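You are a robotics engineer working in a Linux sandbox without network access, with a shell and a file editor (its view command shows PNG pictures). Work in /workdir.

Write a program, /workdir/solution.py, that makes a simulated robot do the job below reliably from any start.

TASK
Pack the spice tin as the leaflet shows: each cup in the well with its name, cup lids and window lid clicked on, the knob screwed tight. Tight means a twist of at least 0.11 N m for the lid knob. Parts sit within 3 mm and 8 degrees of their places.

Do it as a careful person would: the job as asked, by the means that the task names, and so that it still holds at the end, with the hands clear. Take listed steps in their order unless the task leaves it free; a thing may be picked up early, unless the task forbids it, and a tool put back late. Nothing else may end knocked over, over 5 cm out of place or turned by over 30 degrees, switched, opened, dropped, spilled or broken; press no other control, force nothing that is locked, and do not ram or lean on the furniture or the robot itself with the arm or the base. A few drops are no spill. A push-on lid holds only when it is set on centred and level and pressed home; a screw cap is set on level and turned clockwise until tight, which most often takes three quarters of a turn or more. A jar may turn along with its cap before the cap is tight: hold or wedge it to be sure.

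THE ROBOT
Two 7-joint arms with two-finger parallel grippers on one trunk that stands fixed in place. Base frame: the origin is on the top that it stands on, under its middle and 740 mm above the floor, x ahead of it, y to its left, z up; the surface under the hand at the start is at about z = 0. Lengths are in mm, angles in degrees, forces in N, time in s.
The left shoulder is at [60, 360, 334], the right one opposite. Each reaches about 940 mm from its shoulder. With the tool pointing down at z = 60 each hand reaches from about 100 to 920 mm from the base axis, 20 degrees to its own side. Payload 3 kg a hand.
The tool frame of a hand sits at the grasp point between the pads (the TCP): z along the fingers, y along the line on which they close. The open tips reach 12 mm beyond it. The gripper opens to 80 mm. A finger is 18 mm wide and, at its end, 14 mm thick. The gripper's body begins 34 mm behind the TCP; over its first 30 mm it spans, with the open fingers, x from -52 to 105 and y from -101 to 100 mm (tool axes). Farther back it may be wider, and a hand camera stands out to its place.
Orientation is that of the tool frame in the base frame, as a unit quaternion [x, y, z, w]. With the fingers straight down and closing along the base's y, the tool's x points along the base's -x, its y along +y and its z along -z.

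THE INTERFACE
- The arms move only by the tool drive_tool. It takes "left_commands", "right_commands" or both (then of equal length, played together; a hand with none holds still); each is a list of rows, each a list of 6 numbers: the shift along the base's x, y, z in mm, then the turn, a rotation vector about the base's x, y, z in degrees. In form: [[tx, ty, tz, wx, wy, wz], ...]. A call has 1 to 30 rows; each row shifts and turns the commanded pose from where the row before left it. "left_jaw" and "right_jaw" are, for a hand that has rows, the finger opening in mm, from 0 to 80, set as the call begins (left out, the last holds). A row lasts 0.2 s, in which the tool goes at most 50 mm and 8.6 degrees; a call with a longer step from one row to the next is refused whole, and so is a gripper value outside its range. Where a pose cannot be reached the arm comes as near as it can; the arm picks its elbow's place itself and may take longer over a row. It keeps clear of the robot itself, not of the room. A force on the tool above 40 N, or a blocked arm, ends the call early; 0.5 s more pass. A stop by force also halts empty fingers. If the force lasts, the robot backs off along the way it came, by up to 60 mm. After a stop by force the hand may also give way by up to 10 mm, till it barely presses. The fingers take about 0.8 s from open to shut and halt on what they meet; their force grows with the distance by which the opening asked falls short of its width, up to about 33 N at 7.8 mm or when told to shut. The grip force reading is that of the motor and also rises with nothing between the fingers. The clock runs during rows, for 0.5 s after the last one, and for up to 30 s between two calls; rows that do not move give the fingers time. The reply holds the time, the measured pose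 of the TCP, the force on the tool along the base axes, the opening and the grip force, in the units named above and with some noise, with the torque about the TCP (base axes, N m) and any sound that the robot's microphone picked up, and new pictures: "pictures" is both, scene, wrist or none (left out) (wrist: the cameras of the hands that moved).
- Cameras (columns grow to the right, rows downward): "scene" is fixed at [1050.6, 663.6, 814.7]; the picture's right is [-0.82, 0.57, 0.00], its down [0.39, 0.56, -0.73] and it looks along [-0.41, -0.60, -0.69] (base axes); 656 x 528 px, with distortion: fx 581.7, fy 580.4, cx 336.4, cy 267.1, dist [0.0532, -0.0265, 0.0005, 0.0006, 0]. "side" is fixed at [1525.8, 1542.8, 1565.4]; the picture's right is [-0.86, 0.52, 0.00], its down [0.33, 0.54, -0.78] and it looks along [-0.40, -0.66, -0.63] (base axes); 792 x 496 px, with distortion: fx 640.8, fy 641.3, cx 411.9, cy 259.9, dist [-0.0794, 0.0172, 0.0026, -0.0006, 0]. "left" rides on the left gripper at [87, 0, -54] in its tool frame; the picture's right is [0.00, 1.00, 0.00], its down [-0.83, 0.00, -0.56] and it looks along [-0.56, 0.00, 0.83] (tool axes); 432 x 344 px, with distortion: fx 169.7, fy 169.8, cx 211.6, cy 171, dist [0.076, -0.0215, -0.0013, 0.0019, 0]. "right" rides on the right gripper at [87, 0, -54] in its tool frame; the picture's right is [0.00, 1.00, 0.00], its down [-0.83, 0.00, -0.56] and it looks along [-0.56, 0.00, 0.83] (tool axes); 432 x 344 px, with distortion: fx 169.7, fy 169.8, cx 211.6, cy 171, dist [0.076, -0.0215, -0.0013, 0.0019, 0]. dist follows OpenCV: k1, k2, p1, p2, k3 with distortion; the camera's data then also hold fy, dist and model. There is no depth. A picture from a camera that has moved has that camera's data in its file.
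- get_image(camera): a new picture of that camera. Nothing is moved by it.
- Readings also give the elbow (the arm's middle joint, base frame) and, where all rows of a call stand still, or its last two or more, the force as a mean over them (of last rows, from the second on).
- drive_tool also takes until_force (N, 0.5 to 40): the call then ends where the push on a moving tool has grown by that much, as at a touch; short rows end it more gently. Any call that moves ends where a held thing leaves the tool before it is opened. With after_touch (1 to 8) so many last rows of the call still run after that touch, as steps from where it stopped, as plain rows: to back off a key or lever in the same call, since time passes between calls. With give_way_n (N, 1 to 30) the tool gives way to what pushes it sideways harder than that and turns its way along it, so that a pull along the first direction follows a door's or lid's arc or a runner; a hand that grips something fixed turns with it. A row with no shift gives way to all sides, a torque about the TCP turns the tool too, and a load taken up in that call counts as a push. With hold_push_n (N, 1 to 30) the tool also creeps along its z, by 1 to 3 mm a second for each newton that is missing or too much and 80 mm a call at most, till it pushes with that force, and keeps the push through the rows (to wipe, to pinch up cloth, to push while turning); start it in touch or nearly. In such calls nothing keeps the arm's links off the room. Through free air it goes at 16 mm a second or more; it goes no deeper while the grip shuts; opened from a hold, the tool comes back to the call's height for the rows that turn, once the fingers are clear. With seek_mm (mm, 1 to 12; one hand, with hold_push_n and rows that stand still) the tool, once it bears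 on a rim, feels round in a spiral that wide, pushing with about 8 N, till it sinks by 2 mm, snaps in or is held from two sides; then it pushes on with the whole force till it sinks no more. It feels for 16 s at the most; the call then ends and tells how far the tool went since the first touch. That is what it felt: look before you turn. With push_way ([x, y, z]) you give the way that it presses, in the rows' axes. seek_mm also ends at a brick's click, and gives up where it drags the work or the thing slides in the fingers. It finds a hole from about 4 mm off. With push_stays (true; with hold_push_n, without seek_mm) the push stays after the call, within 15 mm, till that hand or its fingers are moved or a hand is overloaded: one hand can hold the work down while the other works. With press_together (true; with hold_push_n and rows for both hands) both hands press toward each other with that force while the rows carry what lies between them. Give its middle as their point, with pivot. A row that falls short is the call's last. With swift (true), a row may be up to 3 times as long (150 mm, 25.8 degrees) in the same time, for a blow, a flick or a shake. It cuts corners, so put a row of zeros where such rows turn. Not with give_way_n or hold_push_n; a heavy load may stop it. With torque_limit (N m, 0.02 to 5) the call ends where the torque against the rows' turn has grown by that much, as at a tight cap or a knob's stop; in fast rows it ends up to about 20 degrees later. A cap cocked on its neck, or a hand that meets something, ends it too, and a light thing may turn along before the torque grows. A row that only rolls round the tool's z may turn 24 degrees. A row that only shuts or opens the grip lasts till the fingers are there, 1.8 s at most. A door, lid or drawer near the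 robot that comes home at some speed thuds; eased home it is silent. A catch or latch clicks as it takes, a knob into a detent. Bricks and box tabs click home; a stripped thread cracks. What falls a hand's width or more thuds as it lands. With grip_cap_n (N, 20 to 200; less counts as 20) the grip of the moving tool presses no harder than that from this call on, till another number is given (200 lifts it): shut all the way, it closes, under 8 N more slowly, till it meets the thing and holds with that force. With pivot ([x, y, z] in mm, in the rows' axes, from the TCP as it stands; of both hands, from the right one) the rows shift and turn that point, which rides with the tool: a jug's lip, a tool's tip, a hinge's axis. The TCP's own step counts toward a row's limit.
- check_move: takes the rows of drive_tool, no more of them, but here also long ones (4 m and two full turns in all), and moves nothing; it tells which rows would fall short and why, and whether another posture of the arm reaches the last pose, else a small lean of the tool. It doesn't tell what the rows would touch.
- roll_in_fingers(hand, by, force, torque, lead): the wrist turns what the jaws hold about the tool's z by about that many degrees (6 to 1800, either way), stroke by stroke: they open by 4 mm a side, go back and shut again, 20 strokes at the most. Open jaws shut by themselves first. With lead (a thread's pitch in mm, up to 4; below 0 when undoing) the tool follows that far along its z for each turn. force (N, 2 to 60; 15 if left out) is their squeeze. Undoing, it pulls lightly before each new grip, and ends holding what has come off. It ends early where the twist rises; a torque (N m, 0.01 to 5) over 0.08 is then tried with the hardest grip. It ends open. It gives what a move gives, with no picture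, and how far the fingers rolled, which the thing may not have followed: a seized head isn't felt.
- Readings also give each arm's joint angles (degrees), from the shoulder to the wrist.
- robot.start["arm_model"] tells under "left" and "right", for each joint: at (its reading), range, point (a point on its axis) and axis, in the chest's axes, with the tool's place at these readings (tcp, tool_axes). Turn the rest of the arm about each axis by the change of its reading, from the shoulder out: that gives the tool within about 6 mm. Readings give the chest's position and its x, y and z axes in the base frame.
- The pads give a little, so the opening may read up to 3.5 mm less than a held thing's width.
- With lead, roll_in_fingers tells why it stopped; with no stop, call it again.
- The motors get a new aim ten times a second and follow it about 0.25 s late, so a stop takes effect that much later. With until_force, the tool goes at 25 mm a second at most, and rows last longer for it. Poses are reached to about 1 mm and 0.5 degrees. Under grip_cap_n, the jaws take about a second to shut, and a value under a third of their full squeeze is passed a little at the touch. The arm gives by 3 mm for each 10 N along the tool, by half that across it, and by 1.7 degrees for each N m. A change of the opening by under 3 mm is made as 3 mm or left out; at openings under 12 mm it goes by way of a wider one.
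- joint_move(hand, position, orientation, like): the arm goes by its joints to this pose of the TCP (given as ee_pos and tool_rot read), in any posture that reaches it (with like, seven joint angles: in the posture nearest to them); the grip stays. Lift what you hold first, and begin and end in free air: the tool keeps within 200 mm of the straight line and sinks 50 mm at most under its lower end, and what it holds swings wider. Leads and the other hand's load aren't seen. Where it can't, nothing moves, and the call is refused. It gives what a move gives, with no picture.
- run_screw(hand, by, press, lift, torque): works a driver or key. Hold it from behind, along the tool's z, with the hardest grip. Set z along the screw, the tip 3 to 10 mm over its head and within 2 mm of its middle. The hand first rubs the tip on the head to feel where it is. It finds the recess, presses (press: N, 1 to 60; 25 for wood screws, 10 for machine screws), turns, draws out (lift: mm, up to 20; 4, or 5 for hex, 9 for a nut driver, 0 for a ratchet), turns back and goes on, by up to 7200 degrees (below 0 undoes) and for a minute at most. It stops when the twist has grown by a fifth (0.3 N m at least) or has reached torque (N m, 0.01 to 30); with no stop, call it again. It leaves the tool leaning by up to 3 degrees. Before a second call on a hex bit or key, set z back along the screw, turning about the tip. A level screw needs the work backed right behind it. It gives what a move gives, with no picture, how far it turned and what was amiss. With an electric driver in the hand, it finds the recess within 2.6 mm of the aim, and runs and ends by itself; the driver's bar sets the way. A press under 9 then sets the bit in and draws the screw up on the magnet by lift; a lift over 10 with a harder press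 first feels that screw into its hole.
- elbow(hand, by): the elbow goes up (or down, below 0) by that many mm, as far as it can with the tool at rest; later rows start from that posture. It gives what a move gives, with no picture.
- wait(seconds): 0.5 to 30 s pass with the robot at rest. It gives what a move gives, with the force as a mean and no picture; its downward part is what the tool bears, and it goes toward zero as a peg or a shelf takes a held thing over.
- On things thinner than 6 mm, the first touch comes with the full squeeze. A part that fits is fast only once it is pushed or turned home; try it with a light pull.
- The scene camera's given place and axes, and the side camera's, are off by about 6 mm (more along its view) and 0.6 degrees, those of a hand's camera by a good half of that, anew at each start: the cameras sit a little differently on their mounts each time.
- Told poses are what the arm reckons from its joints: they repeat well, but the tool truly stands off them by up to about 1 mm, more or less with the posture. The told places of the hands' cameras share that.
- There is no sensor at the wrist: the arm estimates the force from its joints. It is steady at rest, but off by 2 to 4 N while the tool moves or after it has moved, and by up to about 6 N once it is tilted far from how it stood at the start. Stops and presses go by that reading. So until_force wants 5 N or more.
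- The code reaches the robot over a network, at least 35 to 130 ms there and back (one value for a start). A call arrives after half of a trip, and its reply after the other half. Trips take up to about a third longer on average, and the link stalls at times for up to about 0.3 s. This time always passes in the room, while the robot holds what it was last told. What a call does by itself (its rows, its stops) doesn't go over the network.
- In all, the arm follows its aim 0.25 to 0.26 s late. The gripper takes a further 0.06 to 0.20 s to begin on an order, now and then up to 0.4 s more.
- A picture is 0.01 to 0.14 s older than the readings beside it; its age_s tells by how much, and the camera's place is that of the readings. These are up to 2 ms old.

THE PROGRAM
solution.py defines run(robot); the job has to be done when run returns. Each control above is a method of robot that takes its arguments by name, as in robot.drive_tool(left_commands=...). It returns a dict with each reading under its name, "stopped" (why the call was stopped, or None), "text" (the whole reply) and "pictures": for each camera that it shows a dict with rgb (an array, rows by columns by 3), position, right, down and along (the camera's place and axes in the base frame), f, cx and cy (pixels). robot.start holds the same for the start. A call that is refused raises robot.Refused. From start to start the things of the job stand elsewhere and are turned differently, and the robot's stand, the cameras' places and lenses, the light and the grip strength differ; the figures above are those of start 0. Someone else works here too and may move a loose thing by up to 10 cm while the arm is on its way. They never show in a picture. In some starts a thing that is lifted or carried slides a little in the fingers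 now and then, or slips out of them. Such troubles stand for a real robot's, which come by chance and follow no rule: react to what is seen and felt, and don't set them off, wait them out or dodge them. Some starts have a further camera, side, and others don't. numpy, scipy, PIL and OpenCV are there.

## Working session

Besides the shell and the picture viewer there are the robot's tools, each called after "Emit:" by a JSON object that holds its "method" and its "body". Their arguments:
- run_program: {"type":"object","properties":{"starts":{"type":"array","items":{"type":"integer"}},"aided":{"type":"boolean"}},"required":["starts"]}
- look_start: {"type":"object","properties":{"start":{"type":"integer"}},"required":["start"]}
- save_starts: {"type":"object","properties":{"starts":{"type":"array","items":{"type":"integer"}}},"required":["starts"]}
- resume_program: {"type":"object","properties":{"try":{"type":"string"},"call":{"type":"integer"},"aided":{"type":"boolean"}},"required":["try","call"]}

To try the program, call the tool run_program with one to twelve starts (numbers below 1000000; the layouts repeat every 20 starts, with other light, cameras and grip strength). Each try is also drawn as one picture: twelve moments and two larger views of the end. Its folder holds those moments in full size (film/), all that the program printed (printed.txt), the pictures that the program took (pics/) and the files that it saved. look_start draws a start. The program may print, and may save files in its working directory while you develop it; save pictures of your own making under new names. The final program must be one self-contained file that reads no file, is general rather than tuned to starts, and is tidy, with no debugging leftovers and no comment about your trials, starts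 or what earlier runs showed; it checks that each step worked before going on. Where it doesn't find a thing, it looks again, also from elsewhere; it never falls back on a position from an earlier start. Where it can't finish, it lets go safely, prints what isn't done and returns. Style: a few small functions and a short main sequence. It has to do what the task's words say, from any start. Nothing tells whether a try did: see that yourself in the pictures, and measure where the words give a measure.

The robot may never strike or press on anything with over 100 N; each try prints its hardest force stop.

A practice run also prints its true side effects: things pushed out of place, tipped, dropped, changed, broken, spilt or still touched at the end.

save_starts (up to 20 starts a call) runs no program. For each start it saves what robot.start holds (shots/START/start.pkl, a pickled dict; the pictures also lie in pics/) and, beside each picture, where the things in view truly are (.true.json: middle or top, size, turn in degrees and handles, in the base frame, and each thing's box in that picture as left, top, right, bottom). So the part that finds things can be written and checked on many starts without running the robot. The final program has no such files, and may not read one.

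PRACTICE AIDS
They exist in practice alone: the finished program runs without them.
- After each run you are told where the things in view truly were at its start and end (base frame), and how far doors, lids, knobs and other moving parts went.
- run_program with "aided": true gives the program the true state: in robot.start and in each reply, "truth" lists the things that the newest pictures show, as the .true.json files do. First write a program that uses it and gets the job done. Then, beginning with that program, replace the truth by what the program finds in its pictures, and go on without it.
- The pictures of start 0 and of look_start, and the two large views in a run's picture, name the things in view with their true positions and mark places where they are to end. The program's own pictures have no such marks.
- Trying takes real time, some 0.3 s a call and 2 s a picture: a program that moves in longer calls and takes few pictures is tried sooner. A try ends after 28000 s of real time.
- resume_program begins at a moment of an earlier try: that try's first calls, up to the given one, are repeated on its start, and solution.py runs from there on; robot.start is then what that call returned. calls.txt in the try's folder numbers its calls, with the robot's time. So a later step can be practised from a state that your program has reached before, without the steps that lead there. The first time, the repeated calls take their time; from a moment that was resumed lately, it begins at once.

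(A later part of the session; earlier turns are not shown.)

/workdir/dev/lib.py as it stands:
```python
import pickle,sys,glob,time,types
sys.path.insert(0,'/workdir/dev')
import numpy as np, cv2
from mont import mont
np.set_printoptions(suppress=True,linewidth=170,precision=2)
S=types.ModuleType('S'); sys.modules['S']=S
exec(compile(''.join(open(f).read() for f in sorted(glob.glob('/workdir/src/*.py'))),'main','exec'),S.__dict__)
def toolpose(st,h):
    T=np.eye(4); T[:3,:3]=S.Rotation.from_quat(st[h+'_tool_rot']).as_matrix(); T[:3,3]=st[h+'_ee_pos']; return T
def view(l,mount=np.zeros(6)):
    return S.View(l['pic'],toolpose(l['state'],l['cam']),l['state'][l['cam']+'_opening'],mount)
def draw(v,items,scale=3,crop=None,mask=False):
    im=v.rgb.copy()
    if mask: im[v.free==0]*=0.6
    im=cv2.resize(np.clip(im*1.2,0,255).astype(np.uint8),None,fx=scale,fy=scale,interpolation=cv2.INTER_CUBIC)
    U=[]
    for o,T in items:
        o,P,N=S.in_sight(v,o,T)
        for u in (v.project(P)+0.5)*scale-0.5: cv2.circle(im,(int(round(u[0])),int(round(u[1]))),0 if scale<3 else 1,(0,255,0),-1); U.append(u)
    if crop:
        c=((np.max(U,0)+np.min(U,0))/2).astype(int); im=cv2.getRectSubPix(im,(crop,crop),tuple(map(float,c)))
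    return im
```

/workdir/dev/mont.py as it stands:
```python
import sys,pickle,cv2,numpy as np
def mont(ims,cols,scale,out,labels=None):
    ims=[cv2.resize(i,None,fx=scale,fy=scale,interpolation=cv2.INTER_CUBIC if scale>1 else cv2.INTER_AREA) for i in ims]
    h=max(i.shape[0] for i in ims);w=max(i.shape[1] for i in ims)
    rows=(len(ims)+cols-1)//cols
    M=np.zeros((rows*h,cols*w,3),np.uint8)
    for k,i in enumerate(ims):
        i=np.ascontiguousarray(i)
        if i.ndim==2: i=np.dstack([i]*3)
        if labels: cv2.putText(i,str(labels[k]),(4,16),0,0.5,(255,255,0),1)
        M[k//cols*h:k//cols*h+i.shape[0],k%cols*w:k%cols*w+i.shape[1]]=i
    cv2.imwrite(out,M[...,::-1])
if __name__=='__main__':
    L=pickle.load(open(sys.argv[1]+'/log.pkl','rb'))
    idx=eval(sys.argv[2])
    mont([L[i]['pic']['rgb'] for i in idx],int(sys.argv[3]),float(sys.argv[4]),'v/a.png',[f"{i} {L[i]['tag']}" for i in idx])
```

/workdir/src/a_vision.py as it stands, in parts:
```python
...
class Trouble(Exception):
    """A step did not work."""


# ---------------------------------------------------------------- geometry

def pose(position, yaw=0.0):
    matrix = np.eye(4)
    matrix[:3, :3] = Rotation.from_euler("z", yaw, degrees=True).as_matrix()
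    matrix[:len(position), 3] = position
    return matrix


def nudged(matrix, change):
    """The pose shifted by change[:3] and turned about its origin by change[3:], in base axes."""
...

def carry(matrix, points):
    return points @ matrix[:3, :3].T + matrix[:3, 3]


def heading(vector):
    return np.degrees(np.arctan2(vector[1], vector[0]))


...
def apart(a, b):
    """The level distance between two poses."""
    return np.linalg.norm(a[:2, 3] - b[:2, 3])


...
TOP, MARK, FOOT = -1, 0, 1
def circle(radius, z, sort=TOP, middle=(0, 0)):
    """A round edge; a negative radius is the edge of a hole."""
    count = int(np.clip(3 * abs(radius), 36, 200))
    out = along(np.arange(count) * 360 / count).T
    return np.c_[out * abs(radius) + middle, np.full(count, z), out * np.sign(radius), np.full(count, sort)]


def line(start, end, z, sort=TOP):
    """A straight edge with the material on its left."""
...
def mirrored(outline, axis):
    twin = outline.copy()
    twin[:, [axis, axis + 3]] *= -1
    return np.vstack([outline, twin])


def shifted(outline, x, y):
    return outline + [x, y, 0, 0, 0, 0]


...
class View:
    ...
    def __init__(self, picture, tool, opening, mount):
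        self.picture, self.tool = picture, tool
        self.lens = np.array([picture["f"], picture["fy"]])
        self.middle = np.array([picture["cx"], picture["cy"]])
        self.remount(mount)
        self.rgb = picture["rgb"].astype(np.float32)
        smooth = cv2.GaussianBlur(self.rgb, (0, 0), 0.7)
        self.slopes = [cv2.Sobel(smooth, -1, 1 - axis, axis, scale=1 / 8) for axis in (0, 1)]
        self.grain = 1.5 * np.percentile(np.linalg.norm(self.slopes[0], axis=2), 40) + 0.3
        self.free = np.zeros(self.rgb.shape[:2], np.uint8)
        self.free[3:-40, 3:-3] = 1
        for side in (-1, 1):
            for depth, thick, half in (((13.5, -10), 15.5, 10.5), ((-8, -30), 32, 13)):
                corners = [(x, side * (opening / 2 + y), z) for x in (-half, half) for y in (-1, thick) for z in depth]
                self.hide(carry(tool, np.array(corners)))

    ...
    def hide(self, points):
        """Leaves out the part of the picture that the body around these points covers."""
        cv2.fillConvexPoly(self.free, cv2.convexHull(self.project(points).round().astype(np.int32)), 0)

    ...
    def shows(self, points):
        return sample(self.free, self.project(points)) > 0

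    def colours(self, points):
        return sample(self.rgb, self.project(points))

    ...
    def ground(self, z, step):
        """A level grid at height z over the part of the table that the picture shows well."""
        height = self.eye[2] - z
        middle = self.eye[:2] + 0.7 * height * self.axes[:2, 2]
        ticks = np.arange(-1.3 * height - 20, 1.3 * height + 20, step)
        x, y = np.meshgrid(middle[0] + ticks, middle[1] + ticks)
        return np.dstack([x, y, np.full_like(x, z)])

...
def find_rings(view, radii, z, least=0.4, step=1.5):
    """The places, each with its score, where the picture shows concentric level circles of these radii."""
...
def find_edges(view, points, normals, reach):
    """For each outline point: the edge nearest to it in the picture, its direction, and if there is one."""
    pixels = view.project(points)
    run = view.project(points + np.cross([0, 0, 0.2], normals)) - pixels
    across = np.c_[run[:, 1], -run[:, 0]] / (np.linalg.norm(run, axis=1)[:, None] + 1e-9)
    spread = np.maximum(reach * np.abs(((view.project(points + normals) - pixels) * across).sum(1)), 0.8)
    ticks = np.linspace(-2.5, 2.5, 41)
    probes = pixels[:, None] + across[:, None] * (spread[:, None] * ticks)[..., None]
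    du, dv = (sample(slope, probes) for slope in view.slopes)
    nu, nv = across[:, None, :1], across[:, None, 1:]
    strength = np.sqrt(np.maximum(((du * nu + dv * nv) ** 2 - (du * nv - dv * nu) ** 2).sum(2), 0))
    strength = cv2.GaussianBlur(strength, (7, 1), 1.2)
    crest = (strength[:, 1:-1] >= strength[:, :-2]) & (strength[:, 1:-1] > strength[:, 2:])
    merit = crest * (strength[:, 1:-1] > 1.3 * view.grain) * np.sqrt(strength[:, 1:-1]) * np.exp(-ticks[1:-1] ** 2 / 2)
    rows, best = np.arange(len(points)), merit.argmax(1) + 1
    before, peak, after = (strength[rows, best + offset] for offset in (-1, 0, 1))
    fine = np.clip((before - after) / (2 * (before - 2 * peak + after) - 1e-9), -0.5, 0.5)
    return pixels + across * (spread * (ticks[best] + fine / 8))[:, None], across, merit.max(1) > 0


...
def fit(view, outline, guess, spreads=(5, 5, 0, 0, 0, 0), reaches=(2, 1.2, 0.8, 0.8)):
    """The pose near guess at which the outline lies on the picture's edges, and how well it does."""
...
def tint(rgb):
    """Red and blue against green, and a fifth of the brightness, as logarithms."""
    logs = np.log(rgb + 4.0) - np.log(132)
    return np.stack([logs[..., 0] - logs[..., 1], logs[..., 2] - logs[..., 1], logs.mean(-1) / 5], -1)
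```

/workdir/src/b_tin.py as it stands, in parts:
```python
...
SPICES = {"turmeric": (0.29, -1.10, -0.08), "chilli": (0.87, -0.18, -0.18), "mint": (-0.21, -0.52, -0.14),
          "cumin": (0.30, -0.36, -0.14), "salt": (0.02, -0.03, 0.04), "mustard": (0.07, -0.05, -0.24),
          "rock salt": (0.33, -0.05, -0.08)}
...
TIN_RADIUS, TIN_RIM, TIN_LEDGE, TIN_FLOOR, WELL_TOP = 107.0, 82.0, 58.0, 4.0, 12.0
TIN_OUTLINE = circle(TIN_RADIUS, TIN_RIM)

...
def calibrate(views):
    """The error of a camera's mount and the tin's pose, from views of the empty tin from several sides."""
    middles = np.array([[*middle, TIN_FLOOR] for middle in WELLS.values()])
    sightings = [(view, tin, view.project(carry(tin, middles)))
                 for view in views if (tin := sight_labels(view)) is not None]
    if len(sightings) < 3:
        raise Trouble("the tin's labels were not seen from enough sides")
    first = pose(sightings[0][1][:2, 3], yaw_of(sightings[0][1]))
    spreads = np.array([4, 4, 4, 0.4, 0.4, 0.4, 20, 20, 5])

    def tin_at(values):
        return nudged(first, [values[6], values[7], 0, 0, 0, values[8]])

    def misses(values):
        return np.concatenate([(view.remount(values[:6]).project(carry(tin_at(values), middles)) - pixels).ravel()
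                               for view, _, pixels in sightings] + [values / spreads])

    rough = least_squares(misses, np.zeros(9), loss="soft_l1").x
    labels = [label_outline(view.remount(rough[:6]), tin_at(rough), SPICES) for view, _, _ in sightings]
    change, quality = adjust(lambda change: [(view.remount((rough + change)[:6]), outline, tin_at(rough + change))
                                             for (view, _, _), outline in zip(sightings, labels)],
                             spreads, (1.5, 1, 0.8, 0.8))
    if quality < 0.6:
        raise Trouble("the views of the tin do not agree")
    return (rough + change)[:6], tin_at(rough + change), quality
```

View /workdir/v/a.png

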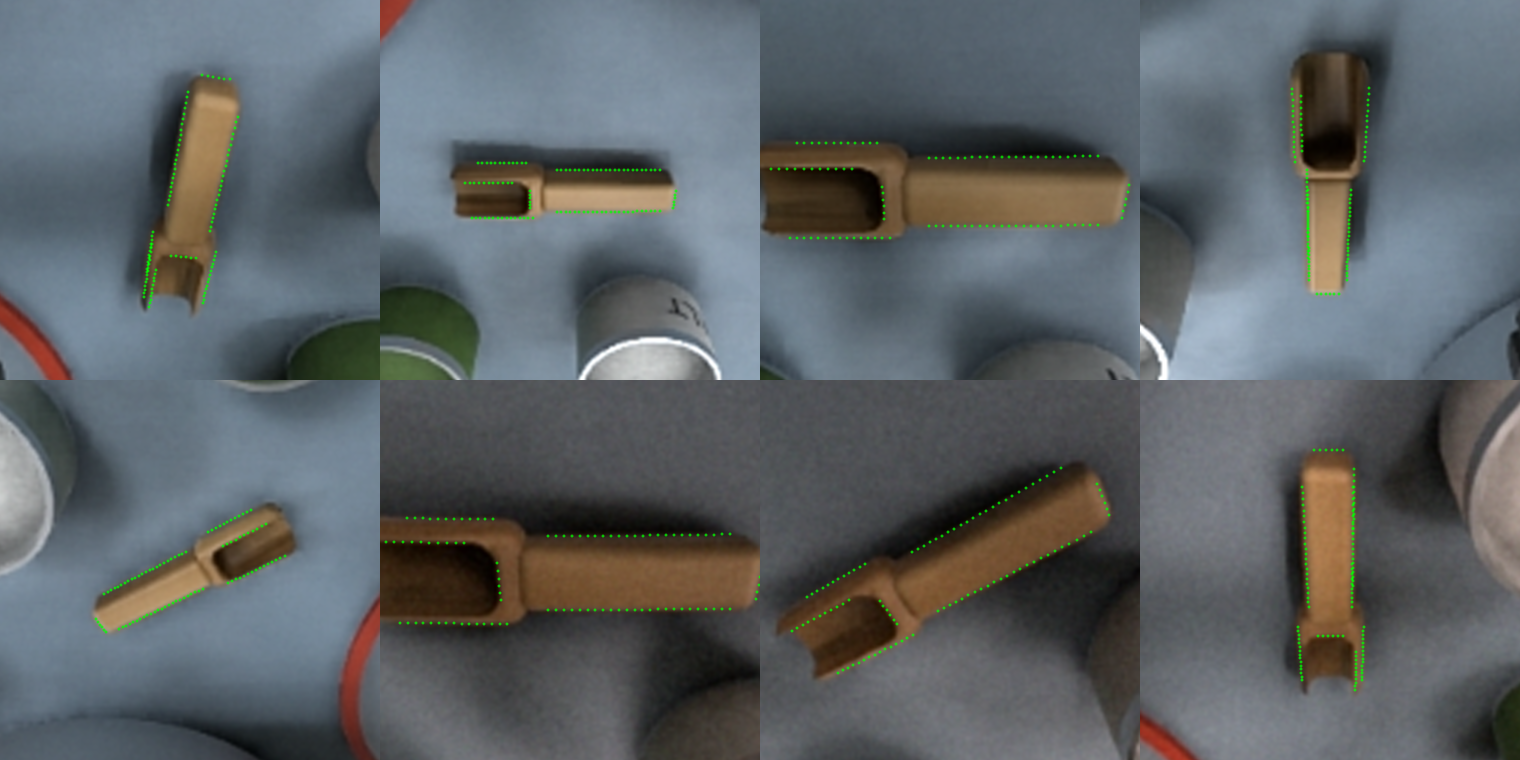

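```bash
cd /workdir; python3 - <<'E'
s=open('src/b_tin.py').read()
s=s.replace("TIN_OUTLINE = circle(TIN_RADIUS, TIN_RIM)","TIN_OUTLINE = np.vstack([circle(105.9, 82.2), circle(-104.5, 82.2, MARK)])")
s=s.replace("return (rough + change)[:6], tin_at(rough + change), quality","trace('calibrated', (rough + change)[:6], quality, len(sightings))  #DBG\n    return (rough + change)[:6], tin_at(rough + change)")
open('src/b_tin.py','w').write(s)
s=open('src/a_vision.py').read()
s=s.replace('''    """A step did not work."""
''','''    """A step did not work."""


class Slipped(Trouble):
    """The thing has left the fingers."""
''')
s=s.replace('''def carry(matrix''','''def raised(matrix, z):
    return nudged(matrix, [0, 0, z - matrix[2, 3]])


def carry(matrix''')
s=s.replace('''def shifted(outline, x, y):
    return outline + [x, y, 0, 0, 0, 0]
''','''def shifted(outline, x=0, y=0, z=0):
    return outline + [x, y, z, 0, 0, 0]


def drum(where, radius, height):
    """Points round an upright cylinder at a pose."""
    return carry(where, np.vstack([circle(radius, 0), circle(radius, height)])[:, :3])
''')
s=s.replace("merit = crest * (strength[:, 1:-1] > 1.3 * view.grain)","merit = crest * (strength[:, 1:-1] > 1.7 * view.grain)")
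s=s.replace('''        self.free = np.zeros''','''        self.free = np.zeros''')
open('src/a_vision.py','w').write(s)
E
cat > src/c_parts.py <<'E'


# ---------------------------------------------------------------- the loose parts

@dataclass(eq=False)
class Kind:
    name: str
    outline: np.ndarray
    rings: tuple    # the radii of the circles that it is found by, and their height
    radius: float
    height: float
    grip: tuple     # where the TCP takes it, in its own axes
    width: float    # what the hand reads when it holds it
    opening: float  # the opening with which the hand comes
    hover: float    # the height of the TCP from which it and its place are looked at


CRADLE_OFFSET, INNER_PLATE = 48.0, 4.0
CRADLE = mirrored(mirrored(np.vstack([
    line((42.8, 0), (42.8, 13), 8.9), line((42, 13.45), (16, 13.45), 8.9),
    line((16, 10.6), (39, 10.6), 8.9), line((39.9, 10), (39.9, 0), 8.9)]), 0), 1)
CRADLES = mirrored(shifted(CRADLE, y=CRADLE_OFFSET), 1)
SCOOP_OUTLINE = mirrored(np.vstack([
    line((37.3, 0), (37.3, 4), 12), line((37.6, 0), (37.6, 4), 1.2, FOOT),
    line((34, 5.7), (-3, 5.7), 10.6), line((34, 5.9), (-3, 5.9), 2, FOOT),
    line((-10, 8.9), (-33, 8.9), 9.5), line((-12, 8.9), (-30, 8.9), 2.4, FOOT),
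    line((-33, 6.9), (-16, 6.9), 12.8), line((-11.3, 4), (-11.3, 0), 12.4, MARK),
    line((-37.7, 4), (-37.7, 0), 1, FOOT)]), 1)

CUP = Kind("cup", np.vstack([circle(-24.2, 35.6, MARK), circle(25.7, 35), circle(25.9, 30.3, FOOT),
                             circle(26.2, 4, FOOT)]), ((25.8, 23.8), 35.5), 26, 36, (0, 0, 40.5), 51, 68, 135)
CUP_LID = Kind("cup lid", np.vstack([circle(26.2, 9, MARK), circle(-20.3, 9, MARK), circle(6.4, 19.3)]),
               ((26.2, 20.3), 9), 26, 20, (0, 0, 23), 12.5, 30, 135)
INNER_LID = Kind("inner lid", np.vstack([circle(102.8, 4.2), circle(-95.9, 4.2, MARK), CRADLES]), ((102.8, 95.9), 4),
                 103, 19, (0, 0, 18.5), 16.8, 36, 145)
SCOOP = Kind("scoop", SCOOP_OUTLINE, None, 39, 13, (4.5, 0, 14.5), 10.9, 30, 125)
WINDOW_LID = Kind("window lid", np.vstack([circle(107.7, 14.7), circle(-84.7, 14.7, MARK)]), ((107.7, 84.7), 14.7),
                  108, 40, (0, 0, 29), 19.1, 40, 155)
KNOB = Kind("knob", np.vstack([circle(14.6, 21.7), circle(14.6, 13.7, FOOT)]), ((14.6,), 20),
            15, 24, (0, 0, 22), 28.4, 48, 155)
KINDS = CUP, CUP_LID, INNER_LID, SCOOP, WINDOW_LID, KNOB


@dataclass(eq=False)
class Thing:
    kind: Kind
    name: str
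    pose: np.ndarray
    score: float


def cradles_yaw(view, lid):
    """The inner lid's pose, turned to where its red cradles are seen."""
    walls = np.c_[CRADLES[:, :2] - 1.5 * CRADLES[:, 3:5], CRADLES[:, 2]]
    points = np.array([carry(lid @ pose([0, 0], yaw), walls) for yaw in range(180)])
    redness = np.clip(tint(view.colours(points))[..., 0], 0, 0.6) * view.shows(points)
    return lid @ pose([0, 0], redness.mean(1).argmax())


def find_scoops(view, z=0):
    """The poses of slim wooden things of a scoop's length; x leads from the bowl to the handle."""
    grid = view.ground(z + 8, 1.0)
    colour = tint(view.colours(grid))
    wood = (colour[..., 0] - colour[..., 1] > 0.38) & (colour[..., 1] < -0.15) & view.shows(grid)
    count, blobs, stats, _ = cv2.connectedComponentsWithStats(wood.astype(np.uint8))
    for blob in range(1, count):
        if 600 < stats[blob, cv2.CC_STAT_AREA] < 2400:
            points = grid[blobs == blob][:, :2]
            way = np.linalg.svd(points - points.mean(0), full_matrices=False)[2]
            length, width = ((points - points.mean(0)) @ way.T).T
            if 66 < np.ptp(length) < 92 and np.ptp(width) < 34:
                middle = (length.min() + length.max()) / 2
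                ends = [width[(np.abs(length - middle - side * 20) < 10)].std() for side in (-1, 1)]
                yield pose([*(points.mean(0) + middle * way[0]), z], heading(way[0] * np.sign(ends[0] - ends[1])))


def candidates(view, kind):
    """Rough poses on the table, each with a score, at which a thing of this kind may stand."""
    if kind is SCOOP:
        return [(0.9, guess) for guess in find_scoops(view)]
    found = [(score, pose(middle)) for score, middle in find_rings(view, *kind.rings, least=0.5)[:12]]
    return [(score, cradles_yaw(view, guess)) for score, guess in found] if kind is INNER_LID else found


def colour_of(view, where, radius, z):
    return np.median(tint(view.colours(drum(where @ pose([0, 0, z]), radius, 0))), 0)


def spice_of(view, cup):
    colour = colour_of(view, cup, 9, 33)
    return min(SPICES, key=lambda name: np.linalg.norm(colour - SPICES[name]))


def is_dark(view, knob):
    return colour_of(view, knob, 8, 22)[2] < colour_of(view, knob, 32, 0)[2] - 0.07


def distinct(things):
    """Of things that overlap, the one seen best."""
    kept = []
    for thing in sorted(things, key=lambda thing: -thing.score - 0.2 * (thing.kind is not KNOB)):
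        reaches = [10 if item.kind is SCOOP else 0.8 * item.kind.radius for item in [thing] + kept]
        if all(apart(thing.pose, other.pose) > reaches[0] + reach for other, reach in zip(kept, reaches[1:])):
            kept.append(thing)
    return kept


def find_things(view):
    """The loose parts that stand on the table in a picture."""
    things = []
    for kind in KINDS:
        for score, guess in candidates(view, kind):
            slant = view.slant(guess[:3, 3])
            if slant > 1.15 or kind is KNOB and not is_dark(view, guess):
                continue
            where, quality = fit(view, kind.outline, guess, (5, 5, 0, 0, 0, 4 * (kind in (SCOOP, INNER_LID))))
            if quality > 0.5 and score + quality > 1.25:
                name = spice_of(view, where) if kind is CUP else kind.name
                things.append(Thing(kind, name, where, (score + quality) / 2 - 0.1 * slant))
    return distinct(things)


def tabletop(view):
    """For each pixel, how far it lies outside the table's top and the low things on it."""
    colour = tint(cv2.GaussianBlur(view.rgb, (0, 0), 2))[..., :2]
    blueness = colour[..., 1] - 0.5 * colour[..., 0]
    table = (blueness > np.percentile(blueness[view.free > 0], 75) - 0.14) & (view.free > 0)
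    table = cv2.morphologyEx(table.astype(np.uint8), cv2.MORPH_OPEN, np.ones((5, 5)))
    outlines = cv2.findContours(table, cv2.RETR_EXTERNAL, cv2.CHAIN_APPROX_SIMPLE)[0]
    filled = cv2.drawContours(np.zeros_like(table), [line for line in outlines if cv2.contourArea(line) > 2000], -1, 1, -1)
    return cv2.morphologyEx(filled, cv2.MORPH_CLOSE, np.ones((15, 15)))
E
cat >> dev/lib.py <<'E'
S.trace=lambda *a:None
E
cat > dev/t.py <<'E'
from lib import *
M=pickle.load(open('v/mounts.pkl','rb'))
ims=[]
for s in range(20,30):
    L=pickle.load(open(f'runs/013_start{s}/log.pkl','rb'))
    TR={(t['name'],tuple(t['centre'][:2]),t['yaw']) for l in L for t in l['truth']}
    tin=[S.pose(c) for n,c,y in TR if n=='spice tin'][0]
    t0=time.time(); A=[]
    for i,l in enumerate(L):
        if l['tag']!='survey': continue
        v=view(l,M[s,l['cam']])
        tt=S.tabletop(v)
        if (s,i) in((20,9),(22,18),(25,17),(28,7),(28,8),(23,9),(25,18),(21,7),(26,16),(29,5),(28,9),(24,8)):
            im=v.rgb.copy(); im[tt==0,0]+=70; ims.append(np.clip(im,0,255).astype(np.uint8))
        v.hide(S.drum(tin,109,82))
        A+=[t for t in S.find_things(v) if S.apart(t.pose,tin)>107+t.kind.radius*0.3]
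    A=S.distinct(A)
    bad=[(n,c) for n,c,y in TR if n!='spice tin' and not any(np.linalg.norm(t.pose[:2,3]-c)<5 and (n==t.name+' cup' or n.endswith(t.name)) for t in A)]
    print(s,[sum(t.kind is k for t in A) for k in S.KINDS],'missed',bad,'low',[(t.name,round(float(t.score),2),t.pose[:2,3].round()) for t in A if t.score<0.68],round(time.time()-t0,1))
mont(ims,4,0.85,'v/a.png')
E
python3 dev/t.py
```

```text
20 [7, 7, 1, 2, 1, 1] missed [] low [('mint', 0.68, array([ 724., -273.])), ('rock salt', 0.68, array([ 463., -600.])), ('salt', 0.67, array([ 694., -174.])), ('turmeric', 0.67, array([ 732., -351.])), ('cumin', 0.67, array([690., -94.])), ('mustard', 0.67, array([ 728., -431.]))] 4.6
21 [7, 7, 1, 2, 1, 1] missed [] low [('salt', 0.68, array([ 681., -241.])), ('turmeric', 0.65, array([ 722., -507.]))] 4.7
22 [7, 7, 1, 2, 1, 2] missed [] low [('knob', 0.56, array([ 582., -570.]))] 4.8
23 [7, 7, 1, 2, 1, 2] missed [] low [('rock salt', 0.67, array([ 550., -559.])), ('salt', 0.64, array([ 710., -192.])), ('scoop', 0.64, array([746., -74.])), ('knob', 0.53, array([753.,  65.]))] 5.0
24 [7, 7, 1, 2, 1, 1] missed [] low [('salt', 0.68, array([708., -88.]))] 5.2
25 [7, 7, 1, 2, 1, 1] missed [] low [('turmeric', 0.68, array([ 703., -421.]))] 5.6
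26 [7, 7, 1, 2, 1, 2] missed [] low [('cumin', 0.68, array([ 703., -100.])), ('salt', 0.66, array([ 696., -175.])), ('mint', 0.64, array([ 730., -282.])), ('mustard', 0.63, array([ 729., -488.])), ('knob', 0.56, array([ 555., -526.]))] 6.0
27 [7, 7, 1, 2, 1, 1] missed [] low [('turmeric', 0.68, array([ 721., -405.]))] 5.8
28 [7, 7, 1, 2, 1, 1] missed [] low [('turmeric', 0.67, array([ 664., -455.])), ('mustard', 0.67, array([ 603., -631.])), ('chilli', 0.67, array([ 697., -549.])), ('salt', 0.63, array([ 754., -209.])), ('mint', 0.63, array([ 724., -365.]))] 5.5
29 [7, 7, 1, 2, 1, 1] missed [] low [('salt', 0.67, array([ 729., -174.]))] 5.2
```

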